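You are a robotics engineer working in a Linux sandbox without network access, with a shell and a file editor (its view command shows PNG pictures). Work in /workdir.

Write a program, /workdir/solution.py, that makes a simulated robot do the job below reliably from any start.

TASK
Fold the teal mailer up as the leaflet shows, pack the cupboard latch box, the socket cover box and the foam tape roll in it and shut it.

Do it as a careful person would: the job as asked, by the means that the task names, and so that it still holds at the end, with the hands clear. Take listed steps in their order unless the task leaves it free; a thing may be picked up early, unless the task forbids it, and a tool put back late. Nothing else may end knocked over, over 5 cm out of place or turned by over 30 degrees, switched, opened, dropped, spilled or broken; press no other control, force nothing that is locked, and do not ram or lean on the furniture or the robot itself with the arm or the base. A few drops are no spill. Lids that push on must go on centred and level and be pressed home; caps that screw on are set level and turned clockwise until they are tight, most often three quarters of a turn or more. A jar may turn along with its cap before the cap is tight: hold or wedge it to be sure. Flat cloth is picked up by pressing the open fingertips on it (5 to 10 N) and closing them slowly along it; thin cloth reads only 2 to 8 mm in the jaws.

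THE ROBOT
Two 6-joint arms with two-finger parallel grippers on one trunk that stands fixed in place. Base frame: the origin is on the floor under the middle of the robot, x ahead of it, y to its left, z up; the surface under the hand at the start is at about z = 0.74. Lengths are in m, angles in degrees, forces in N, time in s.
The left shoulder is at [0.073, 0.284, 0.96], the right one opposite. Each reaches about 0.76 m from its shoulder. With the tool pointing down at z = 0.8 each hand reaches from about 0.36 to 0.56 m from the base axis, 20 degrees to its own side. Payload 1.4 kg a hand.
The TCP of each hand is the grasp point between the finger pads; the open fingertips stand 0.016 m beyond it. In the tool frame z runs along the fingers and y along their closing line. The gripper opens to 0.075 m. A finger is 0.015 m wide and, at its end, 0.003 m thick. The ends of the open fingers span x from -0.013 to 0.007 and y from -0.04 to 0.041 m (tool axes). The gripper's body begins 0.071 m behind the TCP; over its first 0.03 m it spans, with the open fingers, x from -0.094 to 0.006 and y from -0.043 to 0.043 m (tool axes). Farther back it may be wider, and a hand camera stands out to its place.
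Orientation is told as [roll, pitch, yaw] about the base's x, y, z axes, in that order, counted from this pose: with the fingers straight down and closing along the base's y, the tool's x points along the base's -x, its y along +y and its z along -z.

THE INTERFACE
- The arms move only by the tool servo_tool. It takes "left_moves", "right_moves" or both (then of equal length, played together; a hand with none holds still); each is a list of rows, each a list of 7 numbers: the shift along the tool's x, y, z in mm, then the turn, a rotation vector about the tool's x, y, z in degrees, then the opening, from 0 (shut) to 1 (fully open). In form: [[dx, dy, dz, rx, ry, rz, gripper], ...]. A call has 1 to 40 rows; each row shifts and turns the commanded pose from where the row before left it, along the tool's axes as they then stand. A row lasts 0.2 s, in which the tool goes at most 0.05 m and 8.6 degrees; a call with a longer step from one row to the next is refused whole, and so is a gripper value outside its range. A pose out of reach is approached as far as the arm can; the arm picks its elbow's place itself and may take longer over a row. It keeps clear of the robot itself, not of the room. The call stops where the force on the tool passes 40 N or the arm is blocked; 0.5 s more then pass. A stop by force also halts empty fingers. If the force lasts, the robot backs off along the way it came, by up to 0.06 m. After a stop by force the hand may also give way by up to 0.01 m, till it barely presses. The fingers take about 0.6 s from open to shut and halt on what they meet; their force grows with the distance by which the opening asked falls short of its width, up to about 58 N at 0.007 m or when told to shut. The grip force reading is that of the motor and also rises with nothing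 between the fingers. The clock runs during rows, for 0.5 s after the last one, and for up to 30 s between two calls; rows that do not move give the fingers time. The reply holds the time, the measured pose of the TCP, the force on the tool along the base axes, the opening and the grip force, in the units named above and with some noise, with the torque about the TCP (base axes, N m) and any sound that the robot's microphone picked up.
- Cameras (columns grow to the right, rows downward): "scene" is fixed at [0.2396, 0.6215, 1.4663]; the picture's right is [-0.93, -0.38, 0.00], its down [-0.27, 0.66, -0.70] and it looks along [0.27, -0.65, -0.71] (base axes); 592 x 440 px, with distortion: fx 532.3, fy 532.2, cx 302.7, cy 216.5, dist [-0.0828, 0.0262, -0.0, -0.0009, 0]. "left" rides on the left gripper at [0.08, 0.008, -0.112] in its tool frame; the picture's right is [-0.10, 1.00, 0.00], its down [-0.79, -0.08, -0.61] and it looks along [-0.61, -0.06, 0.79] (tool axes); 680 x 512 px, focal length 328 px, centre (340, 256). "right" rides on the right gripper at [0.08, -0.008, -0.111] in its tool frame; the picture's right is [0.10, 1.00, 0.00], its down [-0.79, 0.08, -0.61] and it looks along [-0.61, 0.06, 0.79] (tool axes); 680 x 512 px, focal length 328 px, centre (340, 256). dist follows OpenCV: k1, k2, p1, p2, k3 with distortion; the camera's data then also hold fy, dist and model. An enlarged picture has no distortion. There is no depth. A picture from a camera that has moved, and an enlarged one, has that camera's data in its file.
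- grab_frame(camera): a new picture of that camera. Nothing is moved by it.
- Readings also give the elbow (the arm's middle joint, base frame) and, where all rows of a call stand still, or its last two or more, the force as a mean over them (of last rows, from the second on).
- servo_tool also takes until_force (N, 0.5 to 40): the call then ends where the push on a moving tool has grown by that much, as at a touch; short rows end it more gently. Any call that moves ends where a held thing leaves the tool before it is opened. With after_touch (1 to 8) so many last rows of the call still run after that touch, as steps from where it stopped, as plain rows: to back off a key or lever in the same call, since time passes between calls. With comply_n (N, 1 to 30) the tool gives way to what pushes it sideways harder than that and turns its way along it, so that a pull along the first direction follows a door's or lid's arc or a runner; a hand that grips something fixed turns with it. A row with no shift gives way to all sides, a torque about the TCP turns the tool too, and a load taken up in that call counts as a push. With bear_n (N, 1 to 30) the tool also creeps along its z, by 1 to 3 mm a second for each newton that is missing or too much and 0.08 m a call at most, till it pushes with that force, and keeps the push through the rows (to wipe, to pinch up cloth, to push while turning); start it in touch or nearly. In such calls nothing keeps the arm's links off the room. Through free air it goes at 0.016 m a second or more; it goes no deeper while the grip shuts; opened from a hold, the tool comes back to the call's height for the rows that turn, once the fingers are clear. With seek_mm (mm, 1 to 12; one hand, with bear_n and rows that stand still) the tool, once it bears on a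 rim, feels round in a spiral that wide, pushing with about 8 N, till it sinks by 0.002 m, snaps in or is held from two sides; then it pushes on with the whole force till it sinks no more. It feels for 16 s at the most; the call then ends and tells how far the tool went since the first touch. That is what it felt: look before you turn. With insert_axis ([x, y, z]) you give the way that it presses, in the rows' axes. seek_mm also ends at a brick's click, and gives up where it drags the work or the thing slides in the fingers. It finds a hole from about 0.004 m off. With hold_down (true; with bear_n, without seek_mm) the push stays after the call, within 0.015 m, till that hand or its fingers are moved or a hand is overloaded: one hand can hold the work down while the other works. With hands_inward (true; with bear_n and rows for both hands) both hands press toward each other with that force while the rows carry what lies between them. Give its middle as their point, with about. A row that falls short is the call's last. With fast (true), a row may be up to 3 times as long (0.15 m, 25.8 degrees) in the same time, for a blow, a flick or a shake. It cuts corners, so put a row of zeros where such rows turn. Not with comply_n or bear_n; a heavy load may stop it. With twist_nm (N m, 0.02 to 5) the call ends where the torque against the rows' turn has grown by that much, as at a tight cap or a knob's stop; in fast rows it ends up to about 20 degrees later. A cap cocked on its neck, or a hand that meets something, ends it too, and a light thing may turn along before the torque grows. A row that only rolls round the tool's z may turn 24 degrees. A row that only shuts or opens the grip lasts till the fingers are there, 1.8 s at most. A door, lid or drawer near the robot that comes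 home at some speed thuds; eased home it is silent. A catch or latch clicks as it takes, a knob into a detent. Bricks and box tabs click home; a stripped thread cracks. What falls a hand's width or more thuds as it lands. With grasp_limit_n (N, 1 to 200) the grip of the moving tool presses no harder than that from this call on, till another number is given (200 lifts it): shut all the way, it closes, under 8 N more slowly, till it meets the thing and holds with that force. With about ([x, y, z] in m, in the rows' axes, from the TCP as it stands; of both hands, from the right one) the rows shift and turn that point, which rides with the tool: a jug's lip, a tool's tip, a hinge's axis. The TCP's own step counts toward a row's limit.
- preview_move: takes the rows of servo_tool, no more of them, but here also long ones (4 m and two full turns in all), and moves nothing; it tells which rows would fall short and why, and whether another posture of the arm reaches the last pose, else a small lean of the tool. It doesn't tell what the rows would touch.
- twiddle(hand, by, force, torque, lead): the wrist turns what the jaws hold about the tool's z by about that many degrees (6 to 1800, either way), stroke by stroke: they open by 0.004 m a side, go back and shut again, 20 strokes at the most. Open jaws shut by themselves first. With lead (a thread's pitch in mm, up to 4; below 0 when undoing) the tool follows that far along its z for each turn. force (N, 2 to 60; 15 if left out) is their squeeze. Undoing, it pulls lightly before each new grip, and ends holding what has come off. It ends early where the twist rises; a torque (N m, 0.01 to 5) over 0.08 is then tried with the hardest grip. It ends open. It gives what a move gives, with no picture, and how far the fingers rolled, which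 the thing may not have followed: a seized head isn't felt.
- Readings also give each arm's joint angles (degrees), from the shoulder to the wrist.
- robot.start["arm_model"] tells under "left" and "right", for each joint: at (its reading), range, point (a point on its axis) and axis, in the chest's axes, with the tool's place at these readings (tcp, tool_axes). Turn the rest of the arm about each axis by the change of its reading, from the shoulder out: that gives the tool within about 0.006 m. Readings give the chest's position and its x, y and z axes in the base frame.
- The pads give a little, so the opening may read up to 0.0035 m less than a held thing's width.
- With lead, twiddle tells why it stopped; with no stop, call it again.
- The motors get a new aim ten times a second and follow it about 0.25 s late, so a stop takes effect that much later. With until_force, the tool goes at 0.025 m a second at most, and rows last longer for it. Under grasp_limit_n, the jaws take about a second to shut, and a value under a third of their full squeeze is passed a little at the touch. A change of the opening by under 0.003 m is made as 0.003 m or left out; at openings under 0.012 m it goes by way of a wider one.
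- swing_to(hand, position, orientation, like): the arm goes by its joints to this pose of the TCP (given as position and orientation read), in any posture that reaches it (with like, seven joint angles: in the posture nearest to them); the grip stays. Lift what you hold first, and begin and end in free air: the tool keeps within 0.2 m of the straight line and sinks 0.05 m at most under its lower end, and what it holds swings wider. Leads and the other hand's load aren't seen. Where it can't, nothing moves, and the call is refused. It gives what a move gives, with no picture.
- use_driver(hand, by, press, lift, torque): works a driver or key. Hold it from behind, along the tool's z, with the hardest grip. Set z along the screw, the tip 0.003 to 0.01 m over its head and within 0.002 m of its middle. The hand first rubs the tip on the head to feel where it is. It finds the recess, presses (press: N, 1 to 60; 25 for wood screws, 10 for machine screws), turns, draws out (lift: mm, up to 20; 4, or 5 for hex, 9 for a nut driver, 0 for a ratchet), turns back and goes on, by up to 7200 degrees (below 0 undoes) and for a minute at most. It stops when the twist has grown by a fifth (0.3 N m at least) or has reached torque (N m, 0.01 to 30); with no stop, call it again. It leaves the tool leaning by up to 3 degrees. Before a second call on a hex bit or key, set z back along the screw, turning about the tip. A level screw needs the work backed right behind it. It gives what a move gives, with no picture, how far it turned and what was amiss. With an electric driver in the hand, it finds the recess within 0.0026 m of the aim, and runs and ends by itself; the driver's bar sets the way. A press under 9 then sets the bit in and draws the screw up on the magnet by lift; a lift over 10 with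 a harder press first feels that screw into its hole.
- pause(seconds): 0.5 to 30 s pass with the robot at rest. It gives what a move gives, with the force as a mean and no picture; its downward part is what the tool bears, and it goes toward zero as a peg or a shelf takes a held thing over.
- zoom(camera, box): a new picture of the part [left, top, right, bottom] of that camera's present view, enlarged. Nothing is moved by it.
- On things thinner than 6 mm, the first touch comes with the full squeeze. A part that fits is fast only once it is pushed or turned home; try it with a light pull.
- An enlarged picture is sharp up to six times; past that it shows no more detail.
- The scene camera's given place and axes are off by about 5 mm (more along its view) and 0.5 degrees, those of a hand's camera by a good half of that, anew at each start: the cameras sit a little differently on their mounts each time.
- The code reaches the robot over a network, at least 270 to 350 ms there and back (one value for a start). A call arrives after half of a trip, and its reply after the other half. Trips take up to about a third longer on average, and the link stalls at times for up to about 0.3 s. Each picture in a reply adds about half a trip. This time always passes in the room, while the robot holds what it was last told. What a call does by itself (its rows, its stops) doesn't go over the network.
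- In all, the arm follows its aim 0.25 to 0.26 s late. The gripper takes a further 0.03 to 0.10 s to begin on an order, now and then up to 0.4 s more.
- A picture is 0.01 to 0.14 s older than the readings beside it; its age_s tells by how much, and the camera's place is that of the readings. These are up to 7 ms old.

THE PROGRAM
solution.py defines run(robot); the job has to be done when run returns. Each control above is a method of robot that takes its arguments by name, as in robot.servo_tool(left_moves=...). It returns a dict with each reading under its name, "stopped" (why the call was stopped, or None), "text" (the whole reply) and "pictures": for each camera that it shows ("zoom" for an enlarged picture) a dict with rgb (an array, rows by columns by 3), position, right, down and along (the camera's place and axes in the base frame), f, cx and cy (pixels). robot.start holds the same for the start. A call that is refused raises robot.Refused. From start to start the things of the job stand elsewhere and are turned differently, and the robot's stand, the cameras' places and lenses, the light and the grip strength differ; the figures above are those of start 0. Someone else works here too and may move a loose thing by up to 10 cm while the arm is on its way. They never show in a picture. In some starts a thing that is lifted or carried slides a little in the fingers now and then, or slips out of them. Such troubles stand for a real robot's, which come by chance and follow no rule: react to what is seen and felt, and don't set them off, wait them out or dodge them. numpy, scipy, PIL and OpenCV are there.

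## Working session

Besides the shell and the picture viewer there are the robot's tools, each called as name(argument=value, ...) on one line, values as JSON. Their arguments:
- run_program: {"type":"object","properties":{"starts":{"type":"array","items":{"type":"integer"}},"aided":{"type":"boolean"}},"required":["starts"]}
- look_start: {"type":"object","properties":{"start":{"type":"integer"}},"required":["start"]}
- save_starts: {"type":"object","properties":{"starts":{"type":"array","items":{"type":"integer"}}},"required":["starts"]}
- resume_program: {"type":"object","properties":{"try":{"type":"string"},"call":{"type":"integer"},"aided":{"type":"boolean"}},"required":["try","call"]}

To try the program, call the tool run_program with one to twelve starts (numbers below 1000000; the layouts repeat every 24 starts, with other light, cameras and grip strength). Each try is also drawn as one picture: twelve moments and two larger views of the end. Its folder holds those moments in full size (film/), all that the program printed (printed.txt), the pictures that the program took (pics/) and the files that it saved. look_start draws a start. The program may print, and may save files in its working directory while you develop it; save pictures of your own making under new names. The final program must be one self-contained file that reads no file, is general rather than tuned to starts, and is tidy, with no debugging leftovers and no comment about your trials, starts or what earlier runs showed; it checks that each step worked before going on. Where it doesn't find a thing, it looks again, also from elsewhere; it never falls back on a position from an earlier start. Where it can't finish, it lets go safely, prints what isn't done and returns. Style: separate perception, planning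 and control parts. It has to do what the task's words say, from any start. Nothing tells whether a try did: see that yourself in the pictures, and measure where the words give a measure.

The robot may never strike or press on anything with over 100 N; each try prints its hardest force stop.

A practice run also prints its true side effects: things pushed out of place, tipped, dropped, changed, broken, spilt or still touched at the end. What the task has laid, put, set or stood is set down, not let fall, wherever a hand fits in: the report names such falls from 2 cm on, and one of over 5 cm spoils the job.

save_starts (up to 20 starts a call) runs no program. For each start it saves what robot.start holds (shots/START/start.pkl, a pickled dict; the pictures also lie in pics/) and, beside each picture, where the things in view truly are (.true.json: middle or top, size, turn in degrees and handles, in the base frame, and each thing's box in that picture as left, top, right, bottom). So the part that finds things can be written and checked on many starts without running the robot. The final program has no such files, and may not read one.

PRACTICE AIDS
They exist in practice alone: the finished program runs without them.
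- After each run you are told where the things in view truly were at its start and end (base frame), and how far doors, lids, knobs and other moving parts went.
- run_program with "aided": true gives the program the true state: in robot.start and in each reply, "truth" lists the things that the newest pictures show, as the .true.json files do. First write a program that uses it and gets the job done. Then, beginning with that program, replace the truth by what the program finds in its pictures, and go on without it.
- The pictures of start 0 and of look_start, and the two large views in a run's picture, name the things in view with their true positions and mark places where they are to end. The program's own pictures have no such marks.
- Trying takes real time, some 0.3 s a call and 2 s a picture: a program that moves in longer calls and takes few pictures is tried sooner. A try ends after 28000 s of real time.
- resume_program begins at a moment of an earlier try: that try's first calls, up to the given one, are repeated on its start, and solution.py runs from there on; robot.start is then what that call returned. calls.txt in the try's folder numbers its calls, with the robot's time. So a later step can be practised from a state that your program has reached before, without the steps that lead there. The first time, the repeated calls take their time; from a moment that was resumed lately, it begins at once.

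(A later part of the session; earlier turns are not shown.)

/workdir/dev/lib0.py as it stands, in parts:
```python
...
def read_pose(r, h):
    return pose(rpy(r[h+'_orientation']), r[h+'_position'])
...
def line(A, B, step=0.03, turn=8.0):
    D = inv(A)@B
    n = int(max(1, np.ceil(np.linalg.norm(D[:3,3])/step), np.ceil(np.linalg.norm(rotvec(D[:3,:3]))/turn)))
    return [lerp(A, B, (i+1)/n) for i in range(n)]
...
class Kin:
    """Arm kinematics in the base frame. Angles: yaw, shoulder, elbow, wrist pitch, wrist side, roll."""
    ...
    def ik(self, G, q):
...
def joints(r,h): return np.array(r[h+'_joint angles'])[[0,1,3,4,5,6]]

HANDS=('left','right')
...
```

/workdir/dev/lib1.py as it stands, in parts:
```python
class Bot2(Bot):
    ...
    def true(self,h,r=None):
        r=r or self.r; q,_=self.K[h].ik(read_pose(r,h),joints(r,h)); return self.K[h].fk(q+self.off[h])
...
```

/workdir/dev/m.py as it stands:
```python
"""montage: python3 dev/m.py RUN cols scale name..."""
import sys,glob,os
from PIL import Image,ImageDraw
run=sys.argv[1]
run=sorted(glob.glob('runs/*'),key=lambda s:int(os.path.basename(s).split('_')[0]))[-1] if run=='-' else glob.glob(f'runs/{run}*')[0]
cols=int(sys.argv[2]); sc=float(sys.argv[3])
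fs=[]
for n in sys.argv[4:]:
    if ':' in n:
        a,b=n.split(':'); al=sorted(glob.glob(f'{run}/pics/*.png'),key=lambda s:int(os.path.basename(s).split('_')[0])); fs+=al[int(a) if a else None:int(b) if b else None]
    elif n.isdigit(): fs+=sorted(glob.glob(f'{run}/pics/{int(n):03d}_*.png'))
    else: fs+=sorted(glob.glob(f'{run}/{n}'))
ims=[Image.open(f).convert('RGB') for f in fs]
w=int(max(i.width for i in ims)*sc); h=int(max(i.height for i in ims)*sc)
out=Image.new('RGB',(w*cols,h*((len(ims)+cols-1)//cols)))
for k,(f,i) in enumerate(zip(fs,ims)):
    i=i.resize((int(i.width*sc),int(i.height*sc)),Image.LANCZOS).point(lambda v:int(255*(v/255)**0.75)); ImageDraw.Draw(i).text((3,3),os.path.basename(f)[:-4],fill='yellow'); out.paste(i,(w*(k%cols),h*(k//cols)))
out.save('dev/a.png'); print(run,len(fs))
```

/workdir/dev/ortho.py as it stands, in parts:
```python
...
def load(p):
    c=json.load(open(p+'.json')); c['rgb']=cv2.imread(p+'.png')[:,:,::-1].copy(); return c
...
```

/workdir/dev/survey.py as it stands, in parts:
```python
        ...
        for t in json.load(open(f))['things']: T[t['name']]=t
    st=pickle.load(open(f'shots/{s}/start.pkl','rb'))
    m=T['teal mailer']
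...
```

View /workdir/start0/pics/000_scene.png

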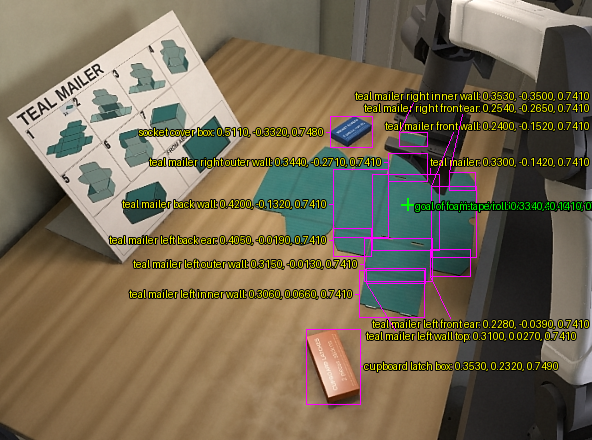

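```bash
cd /workdir; ls runs/002_start1 runs/002_start1/pics runs/004_start0/pics | head -60; python3 - <<'E'
import json
t=json.load(open('shots/10/pics/000_scene.true.json'))
for x in (t if isinstance(t,list) else t.get('things',t)): print(x)
E
cat dev/pnp.py; cat dev/calfit.py; cat dev/exp4.py; cat dev/cal.py | cut -c1-600
```

```text
runs/002_start1:
pics

runs/002_start1/pics:
000_left.json
000_left.png
000_right.json
000_right.png
000_scene.json
000_scene.png

runs/004_start0/pics:
000_left.json
000_left.png
000_right.json
000_right.png
000_scene.json
000_scene.png
001_zoom.json
001_zoom.png
002_zoom.json
002_zoom.png
003_zoom.json
003_zoom.png
004_zoom.json
004_zoom.png
005_zoom.json
005_zoom.png
006_zoom.json
006_zoom.png
007_zoom.json
007_zoom.png
012_left.json
012_left.png
{'name': 'teal mailer', 'centre': [0.379, -0.05, 0.741], 'size': [0.186, 0.108, 0.003], 'yaw': -86.0, 'tilt': 0, 'foot_top_z': [0.74, 0.743], 'box': [332, 197, 425, 274]}
{'name': 'cupboard latch box', 'centre': [0.507, 0.376, 0.749], 'size': [0.105, 0.048, 0.018], 'yaw': -176.0, 'tilt': 0, 'foot_top_z': [0.74, 0.758], 'box': [130, 327, 209, 387]}
{'name': 'teal mailer inside', 'top': [0.382, -0.049, 0.743], 'size': [0.142, 0.081], 'yaw': -86.0}
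{'name': 'socket cover box', 'centre': [0.301, -0.363, 0.748], 'size': [0.085, 0.052, 0.017], 'yaw': 26.0, 'tilt': 0, 'foot_top_z': [0.74, 0.757], 'box': [455, 153, 496, 175]}
{'name': 'foam tape roll', 'centre': [0.462, -0.394, 0.748], 'size': [0.052, 0.052, 0.016], 'yaw': 134.0, 'tilt': 0, 'foot_top_z': [0.74, 0.756]}
{'name': 'teal mailer left front ear', 'centre': [0.281, 0.057, 0.741], 'handles': [[0.284, 0.076, 0.741]], 'moves': 'turns', 'axis': [1.0, 0.07, 0.0], 'pivot': [0.281, 0.033, 0.741], 'now': -0.0, 'shut_open': [90.0, 0.0], 'box': [380, 273, 428, 303]}
{'name': 'teal mailer right inner wall', 'centre': [0.394, -0.258, 0.741], 'handles': [[0.396, -0.286, 0.741]], 'moves': 'turns', 'axis': [-1.0, -0.07, 0.0], 'pivot': [0.391, -0.222, 0.741], 'now': 0.0, 'shut_open': [90.0, 0.0], 'box': [390, 170, 445, 191]}
{'name': 'teal mailer right wall top', 'centre': [0.391, -0.219, 0.741], 'moves': 'turns', 'axis': [-1.0, -0.07, 0.0], 'pivot': [0.391, -0.216, 0.741], 'now': 0.0, 'shut_open': [90.0, 0.0], 'box': [389, 177, 436, 193]}
{'name': 'teal mailer front wall', 'centre': [0.289, -0.056, 0.741], 'moves': 'turns', 'axis': [-0.07, 1.0, 0.0], 'pivot': [0.325, -0.054, 0.741], 'now': -0.0, 'shut_open': [90.0, 0.0], 'box': [390, 214, 461, 288]}
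{'name': 'teal mailer right outer wall', 'centre': [0.388, -0.179, 0.741], 'moves': 'turns', 'axis': [-1.0, -0.07, 0.0], 'pivot': [0.385, -0.143, 0.741], 'now': -0.0, 'shut_open': [90.0, 0.0], 'box': [374, 178, 437, 213]}
{'name': 'teal mailer left outer wall', 'centre': [0.369, 0.08, 0.741], 'moves': 'turns', 'axis': [1.0, 0.07, 0.0], 'pivot': [0.372, 0.043, 0.741], 'now': -0.0, 'shut_open': [90.0, 0.0], 'box': [312, 252, 389, 303]}
{'name': 'teal mailer right front ear', 'centre': [0.298, -0.17, 0.741], 'handles': [[0.303, -0.187, 0.741]], 'moves': 'turns', 'axis': [-1.0, -0.07, 0.0], 'pivot': [0.294, -0.146, 0.741], 'now': -0.0, 'shut_open': [90.0, 0.0], 'box': [426, 201, 462, 225]}
{'name': 'teal mailer left wall top', 'centre': [0.366, 0.12, 0.741], 'moves': 'turns', 'axis': [1.0, 0.07, 0.0], 'pivot': [0.366, 0.116, 0.741], 'now': 0.0, 'shut_open': [90.0, 0.0], 'box': [313, 279, 370, 304]}
{'name': 'teal mailer left inner wall', 'centre': [0.363, 0.159, 0.741], 'handles': [[0.361, 0.187, 0.741]], 'moves': 'turns', 'axis': [1.0, 0.07, 0.0], 'pivot': [0.366, 0.123, 0.741], 'now': 0.0, 'shut_open': [90.0, 0.0], 'box': [293, 281, 368, 334]}
{'name': 'teal mailer right back ear', 'centre': [0.476, -0.157, 0.741], 'handles': [[0.473, -0.175, 0.741]], 'moves': 'turns', 'axis': [-1.0, -0.07, 0.0], 'pivot': [0.476, -0.133, 0.741], 'now': 0.0, 'shut_open': [90.0, 0.0], 'box': [342, 177, 380, 197]}
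{'name': 'teal mailer left back ear', 'centre': [0.459, 0.071, 0.741], 'handles': [[0.454, 0.088, 0.741]], 'moves': 'turns', 'axis': [1.0, 0.07, 0.0], 'pivot': [0.463, 0.047, 0.741], 'now': 0.0, 'shut_open': [90.0, 0.0], 'box': [292, 239, 331, 268]}
exec(open('dev/lib0.py').read()); exec(open('dev/model0.py').read())
from scipy.ndimage import map_coordinates
ES=edge_samples()
EP=np.array([[*p,3.0] for n,p,d in ES])/1000; EN=np.array([[*d,0] for n,p,d in ES],float)
def campose(c):
    U,_,V=np.linalg.svd(np.array([c['right'],c['down'],c['along']]).T); return pose(U@V,c['position'])
def project(c,C,P):
    Q=ap(inv(C),P); z=np.maximum(Q[:,2],1e-3)
    return np.stack([c['f']*Q[:,0]/z+c['cx'],c['f']*Q[:,1]/z+c['cy']],-1),Q[:,2]
def teal(rgb):
    f=cv2.GaussianBlur(rgb.astype(np.float32),(0,0),0.7)
    return ((f[...,1]+f[...,2])/2-f[...,0])/(f[...,1]*.5+f[...,2]*.5+f[...,0]+25)
def delta(x): return pose(cv2.Rodrigues(np.array(x[3:6]))[0],x[:3])
def fit(c,C,mask):
    rgb=c['rgb']; t=teal(rgb); f=cv2.GaussianBlur(rgb.astype(np.float32),(0,0),0.7); D=np.clip((f[...,1]+f[...,2])/2-f[...,0],0,None)
    H,W=t.shape
    # coarse
    Q=4; lab=np.where(t>0.15,1.,np.where(t<-0.08,-1.,-0.3))*(~mask); lab=cv2.resize(lab,None,fx=1/Q,fy=1/Q,interpolation=cv2.INTER_AREA)
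    u,v=np.meshgrid((np.arange(W//Q)+.5)*Q,(np.arange(H//Q)+.5)*Q); rays=np.stack([(u-c['cx'])/c['f'],(v-c['cy'])/c['f'],1+0*u],-1)
    best=[]
    for rx in range(-8,9,2):
      for ry in range(-8,9,2):
        C2=C@pose(p=[0,0,.1])@delta([0,0,0,np.radians(rx),np.radians(ry),0])@pose(p=[0,0,-.1]) if 0 else C@delta([0,0,0,np.radians(rx),np.radians(ry),0])
        d=rays@C2[:3,:3].T; s=np.where(d[...,2]<-1e-3,(0.003-C2[2,3])/np.minimum(d[...,2],-1e-3),10)
        X=(C2[:2,3]+d[...,:2]*s[...,None])*1000
        m=cv2.remap(FLAT,(X[...,0]+300).astype(np.float32),(X[...,1]+300).astype(np.float32),cv2.INTER_LINEAR)
        best.append(((m*lab).sum(),C2))
    C=max(best,key=lambda b:b[0])[1]
    for R in (24,24,16,16,10,10,6,6,4,3,3,3):
        uv,z=project(c,C,EP); uv2,_=project(c,C,EP+np.cross(EN,[0,0,1])*1e-3); uv3,_=project(c,C,EP+EN*1e-3)
        tt=uv2-uv; n=np.stack([tt[:,1],-tt[:,0]],-1); n/=np.linalg.norm(n,axis=1)[:,None]+1e-9; n*=np.sign(((uv3-uv)*n).sum(1))[:,None]
        ok=(z>0.03)&(uv[:,0]>3)&(uv[:,0]<W-4)&(uv[:,1]>3)&(uv[:,1]<H-4)
        idx=np.where(ok)[0]; s=np.arange(-R-2,R+2.1,0.5)
        S=uv[idx,None]+n[idx,None]*s[None,:,None]-0.5
        g=lambda im: cv2.remap(im.astype(np.float32),S[...,0].astype(np.float32),S[...,1].astype(np.float32),cv2.INTER_LINEAR,borderMode=cv2.BORDER_REPLICATE)
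        d=g(D); tl=g(t); mk=g(mask)
        sl=(d[:,2:-4]-d[:,4:-2]); ins=d[:,:-6]
        sc=sl/(ins+8)*(tl[:,:-6]>0.15)*(mk[:,3:-3]<.1); ss=s[3:-3]
        sc=sc*(sl>=np.roll(sl,1,1))*(sl>=np.roll(sl,-1,1))*(sc>0.12)*(1-0.6*np.abs(ss)/(R+1))
        sc[:,0]=0; sc[:,-1]=0
        k=sc.argmax(1); good=sc.max(1)>0; i=np.arange(len(k))[good]; k=k[good]
        a,b_,c_=sl[i,k-1],sl[i,k],sl[i,k+1]; off=ss[k]+0.5*0.5*(a-c_)/np.minimum(a-2*b_+c_,-1e-6)
        idx=idx[good]; tgt=uv[idx]+n[idx]*off[:,None]
        for it in range(4):
            res=lambda C:((project(c,C,EP[idx])[0]-tgt)*n[idx]).sum(1)
            r=res(C); J=np.stack([(res(C@delta(np.eye(6)[j]*1e-5))-r)/1e-5 for j in range(6)],1)
            w=1/(1+(r/(R/4))**2)
            Hs=J.T@(J*w[:,None]); C=C@delta(np.linalg.solve(Hs+np.diag([1e4]*3+[1e2]*3),-J.T@(w*r)))
    return C,r,idx,n[idx],Hs
FLAT=np.zeros((600,620),np.float32)
for n,v in PANELS.items(): cv2.fillPoly(FLAT,[np.int32(np.array(v[3])+300)],1)
if __name__=='__main__':
    out={}; RES={}
    for st in (10,21,23):
        start,M,log=pickle.load(open(f'runs/011_start{st}/calib.pkl','rb')); out[st]=(start,M,[])
        for h in HANDS:
            L=[l for l in log if l[0]==h]
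            tt=np.array([np.abs(teal(l[2]['rgb'])) for l in L]); mask=cv2.dilate(cv2.morphologyEx((np.median(tt,0)<0.06).astype(np.uint8),cv2.MORPH_OPEN,np.ones((3,3))),np.ones((9,9)))>0
            mask[:200]=False
            for _,r,c,cmd in L:
                C0=inv(M)@campose(c); C,res,idx,n,Hs=fit(c,C0,mask)
                T0=inv(M)@read_pose(r,h); T=C@inv(C0)@T0
                out[st][2].append((h,r,C0,C,Hs,cmd,(np.abs(res)<1).sum()))
                if st==10: print(st,h,len(res),round(np.median(np.abs(res)),2),'dtip',np.round((ap(T,[0,0,.016])-ap(T0,[0,0,.016]))*1000,1),'rot',np.round(rotvec(T[:3,:3]@T0[:3,:3].T),1))
                uv,_=project(c,C,EP[idx]); uv3,_=project(c,C,EP[idx]+EN[idx]*1e-3); k=((uv3-uv)*n).sum(1)
                for i,e,kk in zip(idx,res,k):
                    if kk>0.8 and abs(e)<2.5: RES.setdefault(i,[]).append(-e/kk)
    pickle.dump((out,RES),open('dev/calib_fit.pkl','wb'))
exec(open('dev/lib0.py').read()); exec(open('dev/model0.py').read())
from scipy.optimize import least_squares
np.set_printoptions(linewidth=200,suppress=True,precision=2)
out,RES=pickle.load(open('dev/calib_fit.pkl','rb'))
ES=edge_samples(); G={}
for i,v in RES.items():
    n,p,d=ES[i]; key=(n.rstrip('LR'),round(d[0],2),round(d[1]*np.sign(p[1]),2)); G.setdefault(key,[]).extend(v)
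print({k:(round(np.median(v),2),len(v)) for k,v in sorted(G.items()) if len(v)>40}.__repr__().replace('np.float64',''))
def delta(x): return pose(cv2.Rodrigues(np.array(x[3:6]))[0],x[:3])
def grav(k,q):
    T,p,a=k.chain(q)
    ms=[(1.2,(p[1]+p[2])/2,2),(1.0,(p[2]+p[3])/2,3),(0.45,p[3]*.3+p[4]*.7,4),(0.4,p[5],5),(0.7,p[5]+T[:3,2]*0.04,6)]
    return np.array([sum(np.cross(c-p[j],[0,0,-9.81*m])@a[j] for m,c,n in ms if j<n) for j in range(6)])
for mode in ('off','off+flex','off+flex+lash','off+flex+lash+geo'):
  for st,(start,M,L) in out.items():
    K={h:Kin(start['arm_model'][h],np.array(start['chest position'])) for h in HANDS}
    D=[]
    for h,r,C0,C,Hs,cmd,n in L:
        q=joints(r,h); T=read_pose(r,h); q,_=K[h].ik(T,q)
        D.append((HANDS.index(h),q,inv(T)@M@C0,C,grav(K[h],q),K[h]))
    def f(x,full=False):
        Mx=M@delta([x[0],x[1],0,0,0,x[2]]); R=[]
        for i,q,mount,C,g,k in D:
            y=x[3+30*i:33+30*i]; dq=y[:6].copy()
            if 'flex' in mode: dq+=y[12:18]*g
            if 'lash' in mode: dq+=y[18:24]*np.tanh(g/0.08)
            B=delta(y[24:30]) if 'geo' in mode else np.eye(4)
            T=B@k.fk(q+dq); Cm=T@mount@delta(y[6:12])
            Tt=Mx@C@inv(mount@delta(y[6:12]))
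            R.append(np.r_[(ap(Tt,[0,0,.016])-ap(T,[0,0,.016]))*1000,rotvec(Tt[:3,:3]@T[:3,:3].T)*4])
        if full: return np.array(R)
        pri=np.r_[x[:2]/0.0005,x[2]/0.004]
        for i in(0,1):
            y=x[3+30*i:33+30*i]; pri=np.r_[pri,y[:6]/3,y[6:9]/.003,y[9:12]/.005,y[12:18]/1,y[18:24]/1,y[24:27]/.003,y[27:30]/0.01]
        return np.r_[np.ravel(R),pri*.5]
    s=least_squares(f,np.zeros(63),loss='soft_l1',x_scale='jac',max_nfev=15); R=f(s.x,True)
    print(mode,st,'rms',np.sqrt((R**2).mean(0))/[1,1,1,4,4,4],'med',np.median(np.abs(R),0)/[1,1,1,4,4,4])
    if mode!='off':
      for i in(0,1):
        y=s.x[3+30*i:33+30*i]; print('    off',y[:6],'mount',y[6:9]*1000,np.degrees(y[9:12]),'flex',y[12:18],'lash',y[18:24], *(('geo',y[24:27]*1000,np.degrees(y[27:30])) if 'geo' in mode else ()))
def run(robot):
    b=Bot(robot)
    T=b.show(robot.start)
    M=mailer_frame(T)
    log=[]
    rng=np.random.default_rng(1)
    for h,s in (('right',-1),('left',1)):
        o='left' if h=='right' else 'right'
        b.go(o,pose(DOWN,[0.33,-s*0.33,0.95]),g=0,quiet=True)
        for p,(yaw,rx,ry) in [((0,80,120),(0,0,0)),((0,80,40),(0,0,0)),((40,120,60),(0,0,-25)),((0,120,60),(0,35,0)),((0,120,60),(45,35,0)),((0,120,60),(90,35,0)),((0,120,60),(90,60,0)),((0,100,60),(90,0,0)),((0,100,60),(90,-20,0)),((0,60,60),(90,0,-30)),((-50,40,60),(90,0,15)),((0,20,70),(135,0,0)),((0,0,70),(45,0,0)),((0,-30,70),(45,20,-20)),((0,0,70),(-45,0,0)),((100,50,70),(0,10,-40)),((-60,50,90),(0,0,15)),((0,80,120),(0,0,0))]:
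            b.go(h,M@tip([p[0],s*p[1],p[2]],ori(-s*yaw,-s*rx,ry)),g=0,quiet=True,step=0.045,turn=8.5)
            r=robot.grab_frame(camera=h)
            log.append((h,{k:v for k,v in b.r.items() if k!='pictures'},r['pictures'][h],b.cmd[h]))
    pickle.dump((robot.start,M,log),open('calib.pkl','wb'))
CAL={10: {'key': [0.2724, 0.0312, 0.9521], 'off': {'left': [0.364, 0.288, 0.279, -0.076, 2.049, 1.532], 'right': [0.732, -0.268, 0.41, -0.829, 1.418, -2.927]}, 'mount': {'left': [-0.00167, 0.00034, -0.00464, 0.0016, 0.00066, 0.00072], 'right': [-0.00256, 0.00255, -0.00253, 0.00236, -0.00412, -0.00319]}, 'M': [[0.997043, -0.076844, 0.0, 0.37727], [0.076844, 0.997043, 0.0, -0.050172], [0.0, 0.0, 1.0, 0.74], [0.0, 0.0, 0.0, 1.0]]}, 21: {'key': [0.3233, 0.0909, 0.9519], 'off': {'left': [-2.391, 1.014, -0.152, 2.925, 1.556, 1.65], 'right': [3.094, -0.451, 0.592, -3.902, 0.787, -5.273]}, 'mount': {'
MODEL={'left': {'at': [40.93, 10.62, 0.0, 86.92, 82.28, 89.28, 40.73], 'range': [[-148.0, 173.0], [-88.0, 118.0], [0.0, 0.0], [2.0, 175.0], [-88.0, 88.0], [2.0, 178.0], [-118.0, 118.0]], 'point': [[0.06, 0.3, -0.0409], [0.0751, 0.2869, 0.0], [0.0751, 0.2869, 0.0], [0.1119, 0.255, 0.2595], [0.3013, 0.0907, 0.2868], [0.3313, 0.0647, 0.2129], [0.3013, 0.0902, 0.1775]], 'axis': [[0.0, 0.0, -1.0], [0.6551, 0.7556, 0.0], [0.0, 0.0, 0.0], [0.6551, 0.7556, 0.0], [0.6551, 0.7556, 0.0], [0.7556, -0.6551, 0.003], [0.0059, 0.0114, 0.9999]], 'slides': [False, False, False, False, False, False, False], 'tcp
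```

```bash
cd /workdir; python3 dev/m.py 004_start0 3 0.75 3:9
```

```text
runs/004_start0 6
```

View /workdir/dev/a.png

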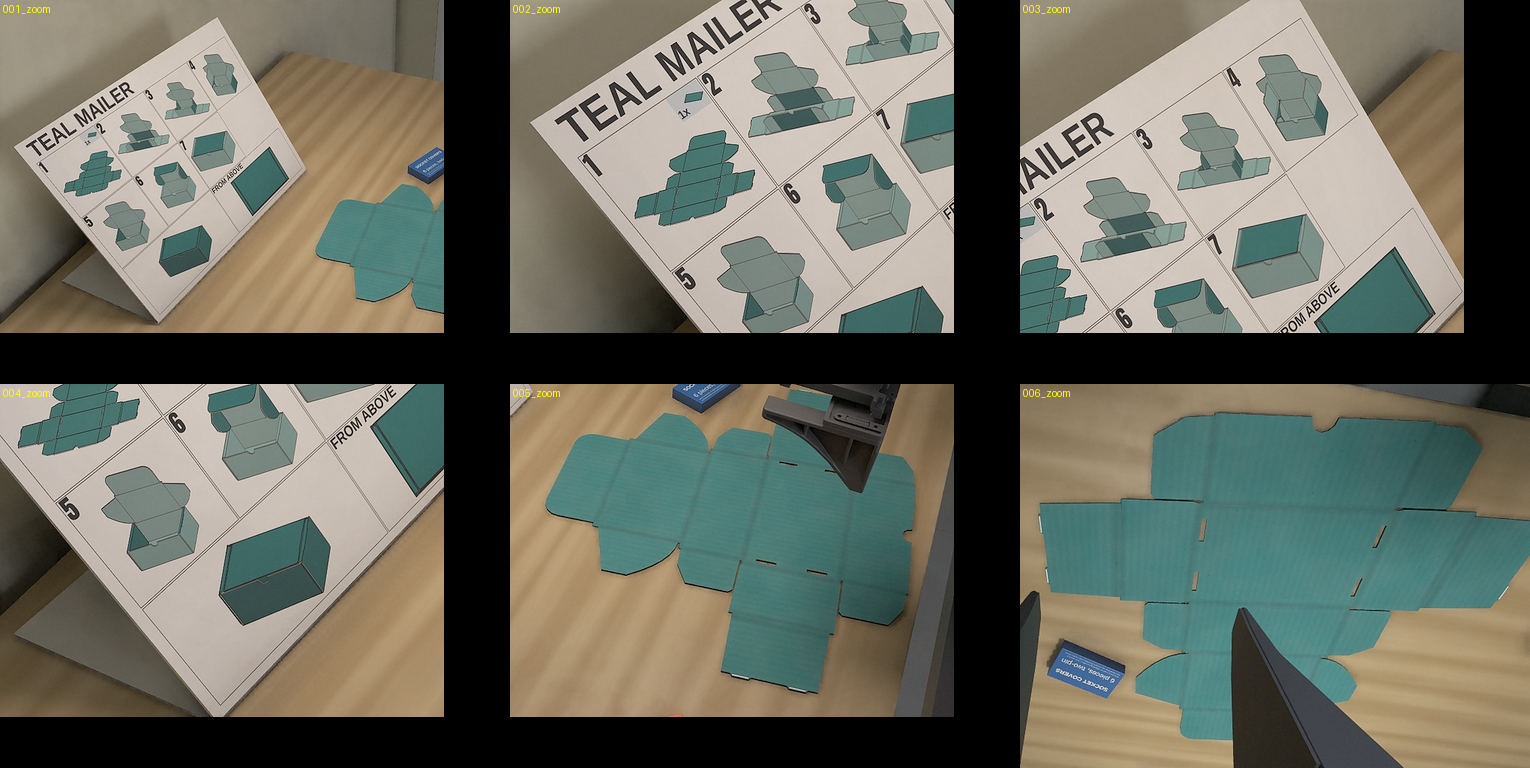

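```bash
cd /workdir; cat > dev/survey2.py <<'E'
import pickle,json,numpy as np,cv2
def proj(c,P):
    d=P-np.array(c['position']); R=np.array([c['right'],c['down'],c['along']]); q=d@R.T
    x,y=q[...,0]/q[...,2],q[...,1]/q[...,2]; k=c.get('dist',[0]*5); r2=x*x+y*y
    f=1+k[0]*r2+k[1]*r2*r2+k[4]*r2**3
    xd=x*f+2*k[2]*x*y+k[3]*(r2+2*x*x); yd=y*f+k[2]*(r2+2*y*y)+2*k[3]*x*y
    u=c['f']*xd+c['cx']; v=c.get('fy',c['f'])*yd+c['cy']; bad=(q[...,2]<0.01)|(r2>1.5)
    return np.where(bad,-9,u),np.where(bad,-9,v)
S=0.004
xs=np.arange(1.0,0.04,-S); ys=np.arange(0.64,-0.64,-S)
Y,X=np.meshgrid(ys,xs); P=np.stack([X,Y,0*X+0.74],-1)
tiles=[]
for s in range(24):
    st=pickle.load(open(f'shots/{s}/start.pkl','rb')); c=st['pictures']['scene']
    u,v=proj(c,P); im=cv2.remap(c['rgb'],u.astype('f4'),v.astype('f4'),cv2.INTER_LINEAR)
    im=(255*(im/255.)**0.75).astype('u1')
    for x in (0.2,0.3,0.4,0.6,0.8): cv2.line(im,(0,int((1-x)/S)),(400,int((1-x)/S)),(255,255,0),1) if x<0.35 else cv2.line(im,(150,int((1-x)/S)),(170,int((1-x)/S)),(255,255,0),1)
    cv2.putText(im,str(s),(3,16),0,0.6,(255,255,255),2); tiles.append(im)
out=np.vstack([np.hstack(tiles[i*6:i*6+6]) for i in range(4)])
cv2.imwrite('dev/a.png',out[...,::-1]); print(out.shape)
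E
python3 dev/survey2.py
```

```text
(960, 1920, 3)
```

View /workdir/dev/a.png

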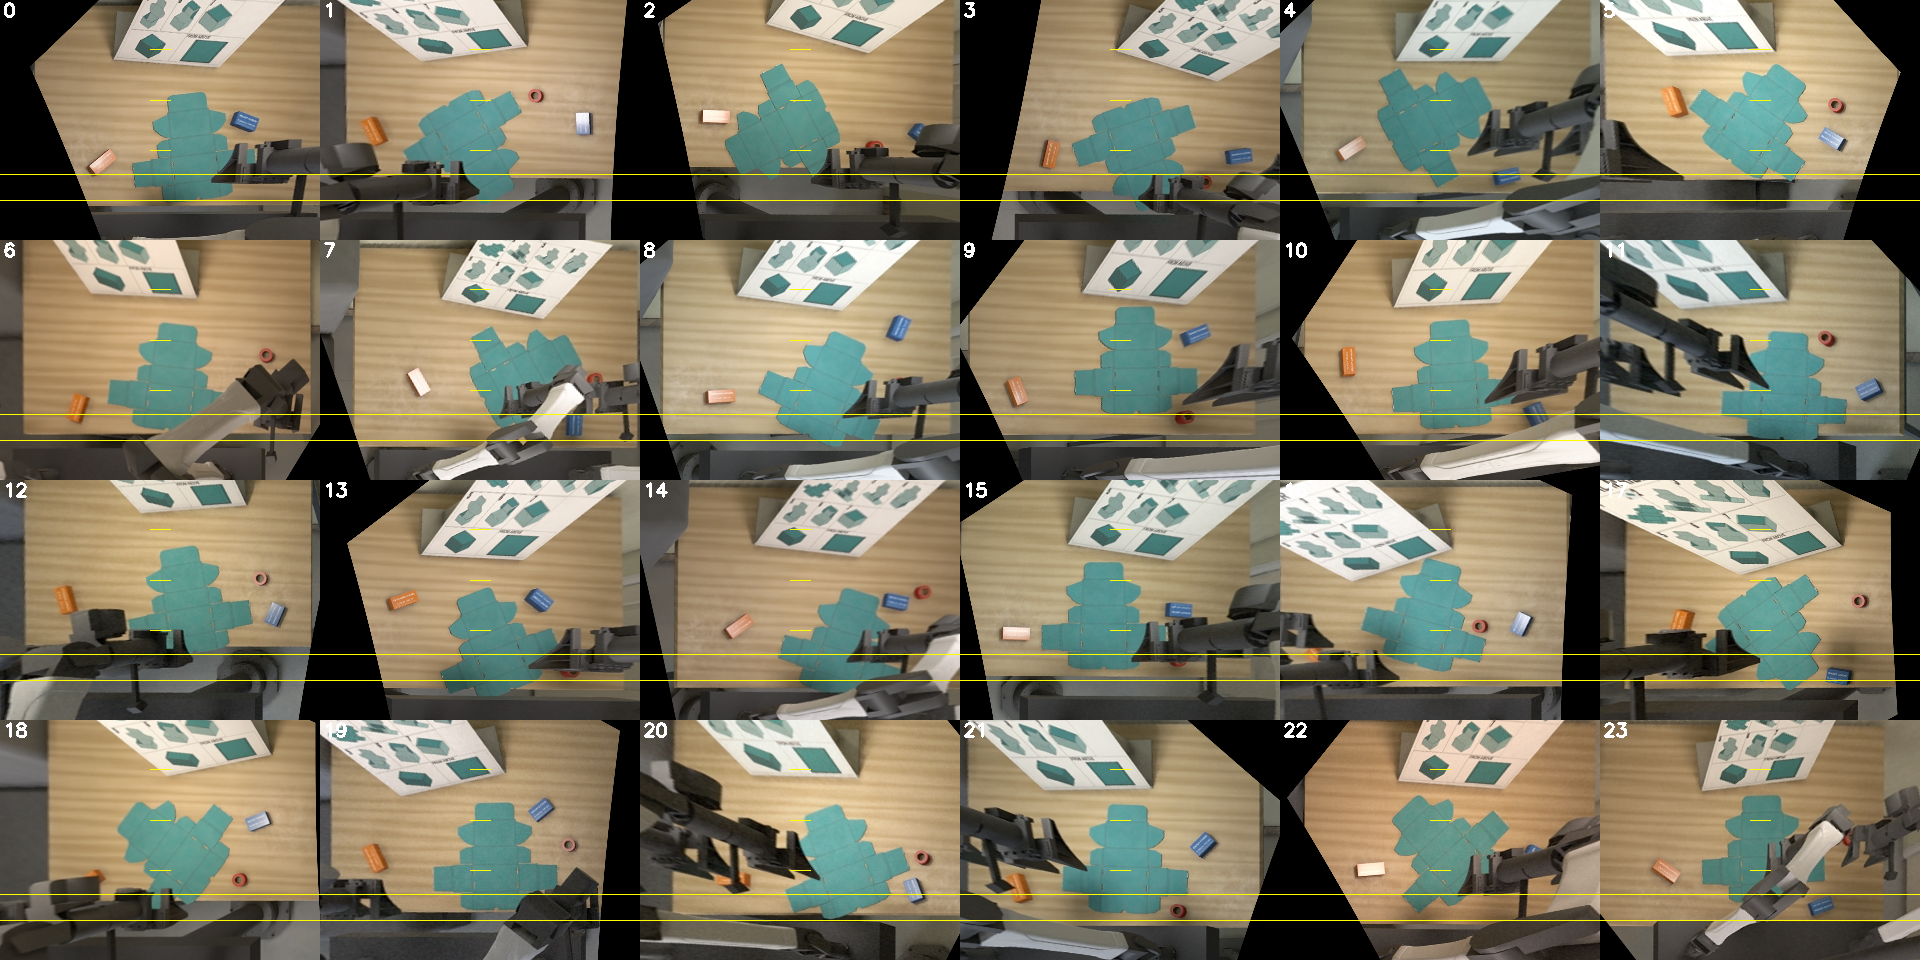

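```bash
cd /workdir; ls runs/013_start23 runs/013_start23/film; python3 dev/m.py 013_start23 3 0.8 'film/*0[159]*'
```

```text
runs/013_start23:
calls.txt
film
film.png
pics
printed.txt
solution.py

runs/013_start23/film:
00_0s.png
01_6s.png
02_11s.png
03_17s.png
04_22s.png
05_28s.png
06_39s.png
07_47s.png
08_54s.png
09_60s.png
10_65s.png
11_67s.png
runs/013_start23 3
```

View /workdir/dev/a.png

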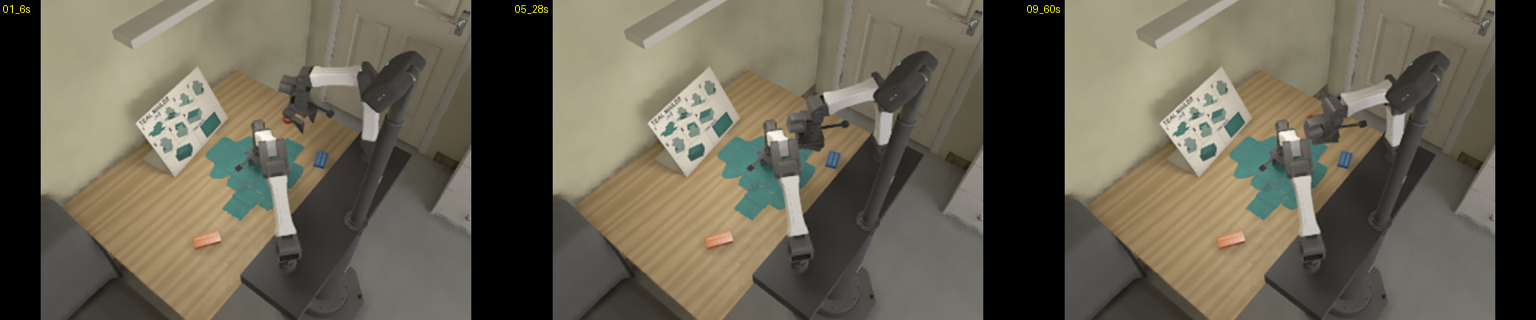

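```bash
cd /workdir; cat > dev/t.py <<'E'
exec(open('dev/lib0.py').read())
np.set_printoptions(linewidth=200,suppress=True,precision=2)
for st in (10,21):
    start,M,log=pickle.load(open(f'runs/011_start{st}/calib.pkl','rb'))
    K={h:Kin(start['arm_model'][h],np.array(start['chest position'])) for h in HANDS}
    prev=None
    for h,r,c,cmd in log:
        if h!='right': continue
        q=joints(r,h); q1,_=K[h].ik(read_pose(r,h),q); qc,_=K[h].ik(cmd,q)
        if prev is not None: print(st,'err',(q1-qc),'moved',(qc-prev).round(0),'d',((read_pose(r,h)-cmd)[:3,3]*1000).round(1))
        prev=qc
print(start['arm_model']['right'].keys()); print(log[0][1]['text'])
E
python3 dev/t.py
```

```text
10 err [ 0.02 -0.19  0.08 -0.37 -0.14 -0.18] moved [ -0.   7.   8. -15.  -0.  -0.] d [1.2 1.  0.7]
10 err [-0.04  0.42 -0.05  0.07 -0.65 -0.17] moved [ -4. -17.  24. -31.   7.  -5.] d [-1.5  1.  -2.6]
10 err [ 0.23 -0.51  0.34 -0.15  0.5   0.4 ] moved [-17.  13. -14.  24. -42. -16.] d [-0.7  0.4  1.1]
10 err [-0.04  0.41 -0.23  0.09 -0.06  0.09] moved [  4.  -5.   4.  -1.   0. -40.] d [ 0.1 -0.  -1.4]
10 err [-0.02  0.45 -0.51  0.55 -0.06  0.28] moved [  2.  -7.   9.  -3.   0. -42.] d [-0.2  0.1 -0.7]
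10 err [ 0.02 -0.22  0.09 -0.21  0.17  0.21] moved [-11.   9.  -2.   5. -25. -18.] d [ 0.5 -0.3  0.5]
10 err [ 0.13 -0.59  0.59 -0.67  0.01  0.23] moved [ 32.  -2. -12.   6.  60.  37.] d [-0.1  1.   1.2]
10 err [-0.3  -0.54  0.63 -0.6  -0.27 -0.24] moved [  8.  12. -13.  13.  16.   9.] d [ 0.4 -1.3  0.4]
10 err [-0.06  0.46 -0.5   0.25 -0.06  0.19] moved [  6. -22.  38. -52.   3.   1.] d [ 0.9  0.7 -1.1]
10 err [ 0.25 -0.22  0.16 -0.04  0.4   0.13] moved [ -6.  20. -39.  56. -28.  -3.] d [-0.4  0.1  0.8]
10 err [ 0.02  0.34 -0.15  0.06 -0.37  0.02] moved [  3.  -9.  10. -14.   8. -41.] d [-0.9  0.9 -1.9]
10 err [ 0.02 -0.31  0.13 -0.21 -0.07 -0.08] moved [ -3.  13. -22.   9.  -0.  87.] d [0.5 0.8 1.5]
10 err [-0.39  0.42 -0.58  0.64  0.06 -0.22] moved [  1. -20.  36. -44.  -5.  -1.] d [ 2.2 -2.2 -0.8]
10 err [ 0.23 -0.57  0.65 -0.58  0.27 -0.08] moved [ -8.  13. -24.  38.   5.  84.] d [-0.7  0.5  1. ]
10 err [ 0.25  0.26 -0.15  0.3   0.32  0.12] moved [ -6. -11.  28. -58.   5. -56.] d [-1.1  0.7 -1.8]
10 err [-0.01 -0.4   0.44 -0.19  0.16  0.1 ] moved [  4.  13. -31.  72. -11.   8.] d [-0.6 -0.8  0.6]
10 err [ 0.16  0.21  0.19 -0.03 -0.15  0.16] moved [-5. -7. -0. -6.  6. -4.] d [-1.8  0.9 -1.9]
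21 err [ 0.04 -0.26 -0.42  0.4  -0.07  0.12] moved [  0.   7.   8. -15.  -0.  -0.] d [1.3 1.4 3.1]
21 err [ 0.45  0.46 -0.45  0.49  0.06  0.49] moved [ -2. -17.  23. -28.  12.  -5.] d [-1.2  2.7 -1.2]
21 err [ 0.18 -0.13 -0.05  0.02  0.34  0.38] moved [-19.   8.  -4.  11. -46. -15.] d [0.3 0.5 0.4]
21 err [-0.21  0.49 -0.42  0.41 -0.11  0.08] moved [  5.  -4.   2.  -1.   1. -39.] d [ 0.3 -0.8 -1. ]
21 err [-0.17  0.46 -0.42  0.55 -0.19 -0.07] moved [  3.  -6.   7.  -3.   1. -41.] d [-0.2 -0.5 -0.9]
21 err [ 0.27 -0.34 -0.25  0.57  0.31 -0.06] moved [-13.   6.   5.  -8. -27. -11.] d [0.2 0.8 1.6]
21 err [ 0.   -0.3   0.27 -0.29 -0.26 -0.42] moved [ 33.   7. -28.  30.  60.  27.] d [0.1 0.7 0.5]
21 err [-0.33 -0.41  0.38 -0.35 -0.19 -0.43] moved [  7.  14. -17.  17.  14.   8.] d [ 1.1 -1.3  0.7]
21 err [-0.37  0.41 -0.1  -0.09 -0.74 -0.29] moved [  9. -21.  36. -49.   9.   3.] d [ 0.3 -0.5 -3. ]
21 err [ 0.18 -0.24  0.37 -0.35  0.49  0.05] moved [ -8.  17. -35.  48. -34.  -5.] d [ 0.1 -0.4 -0.1]
21 err [-0.24  0.32 -0.34  0.49 -0.33 -0.07] moved [  4.  -7.   8. -12.  11. -40.] d [-0.1 -1.1 -1. ]
21 err [-0.   -0.38  0.46 -0.27 -0.2  -0.33] moved [ -4.  12. -21.   9.   0.  86.] d [-0.6 -0.1  0.8]
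21 err [-0.07  0.42 -0.07  0.14 -0.29  0.26] moved [  3. -20.  36. -44.   0.  -1.] d [-1.2 -0.4 -2.7]
21 err [ 0.07 -0.35  0.36 -0.33  0.16 -0.16] moved [ -9.  11. -20.  37.  -0.  84.] d [-0.1 -0.1  0.8]
21 err [ 0.12  0.41 -0.31  0.64  0.29  0.08] moved [ -5. -12.  29. -56.  11. -58.] d [-1.1 -0.5 -2.6]
21 err [-0.14 -0.33  0.32 -0.12  0.51 -0.14] moved [  3.  13. -30.  69. -20.  10.] d [ 0.7 -2.3  0.3]
21 err [ 0.14  0.37 -0.23  0.22  0.01  0.11] moved [-5. -8.  1. -5.  9. -4.] d [-0.6  0.7 -1.2]
dict_keys(['at', 'range', 'point', 'axis', 'slides', 'tcp', 'tool_axes'])
time: 4.0
left_position: [0.3291, 0.3291, 0.9504]
left_orientation: [0.3, 0.3, 0.0]
left_wrist_force: [-0.4, -0.9, -0.8]
left_torque: [0.0, 0.0, 0.02]
left_width: 0.0
left_grip_force: 42.9
left_joint angles: [-5.1, 9.8, 0.0, 100.7, 69.7, 90.3, -5.1]
left_elbow: [0.1249, 0.3061, 1.22]
right_position: [0.3565, -0.1079, 0.876]
right_orientation: [0.0, 0.3, -1.9]
right_wrist_force: [-0.6, -0.7, 2.5]
right_torque: [-0.16, 0.12, 0.01]
right_width: 0.0
right_grip_force: 38.2
right_joint angles: [29.2, 29.5, 0.0, 91.2, 59.6, 89.9, 31.1]
right_elbow: [0.191, -0.2267, 1.1901]
right joints allow a turn about the tool's z of: [80.0, -150.0]
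chest position: [-0.0002, -0.0001, 0.9599]
chest axes: [[1.0, 0.0, 0.0], [0.0, 1.0, 0.0], [0.0, 0.0, 1.0]]
```

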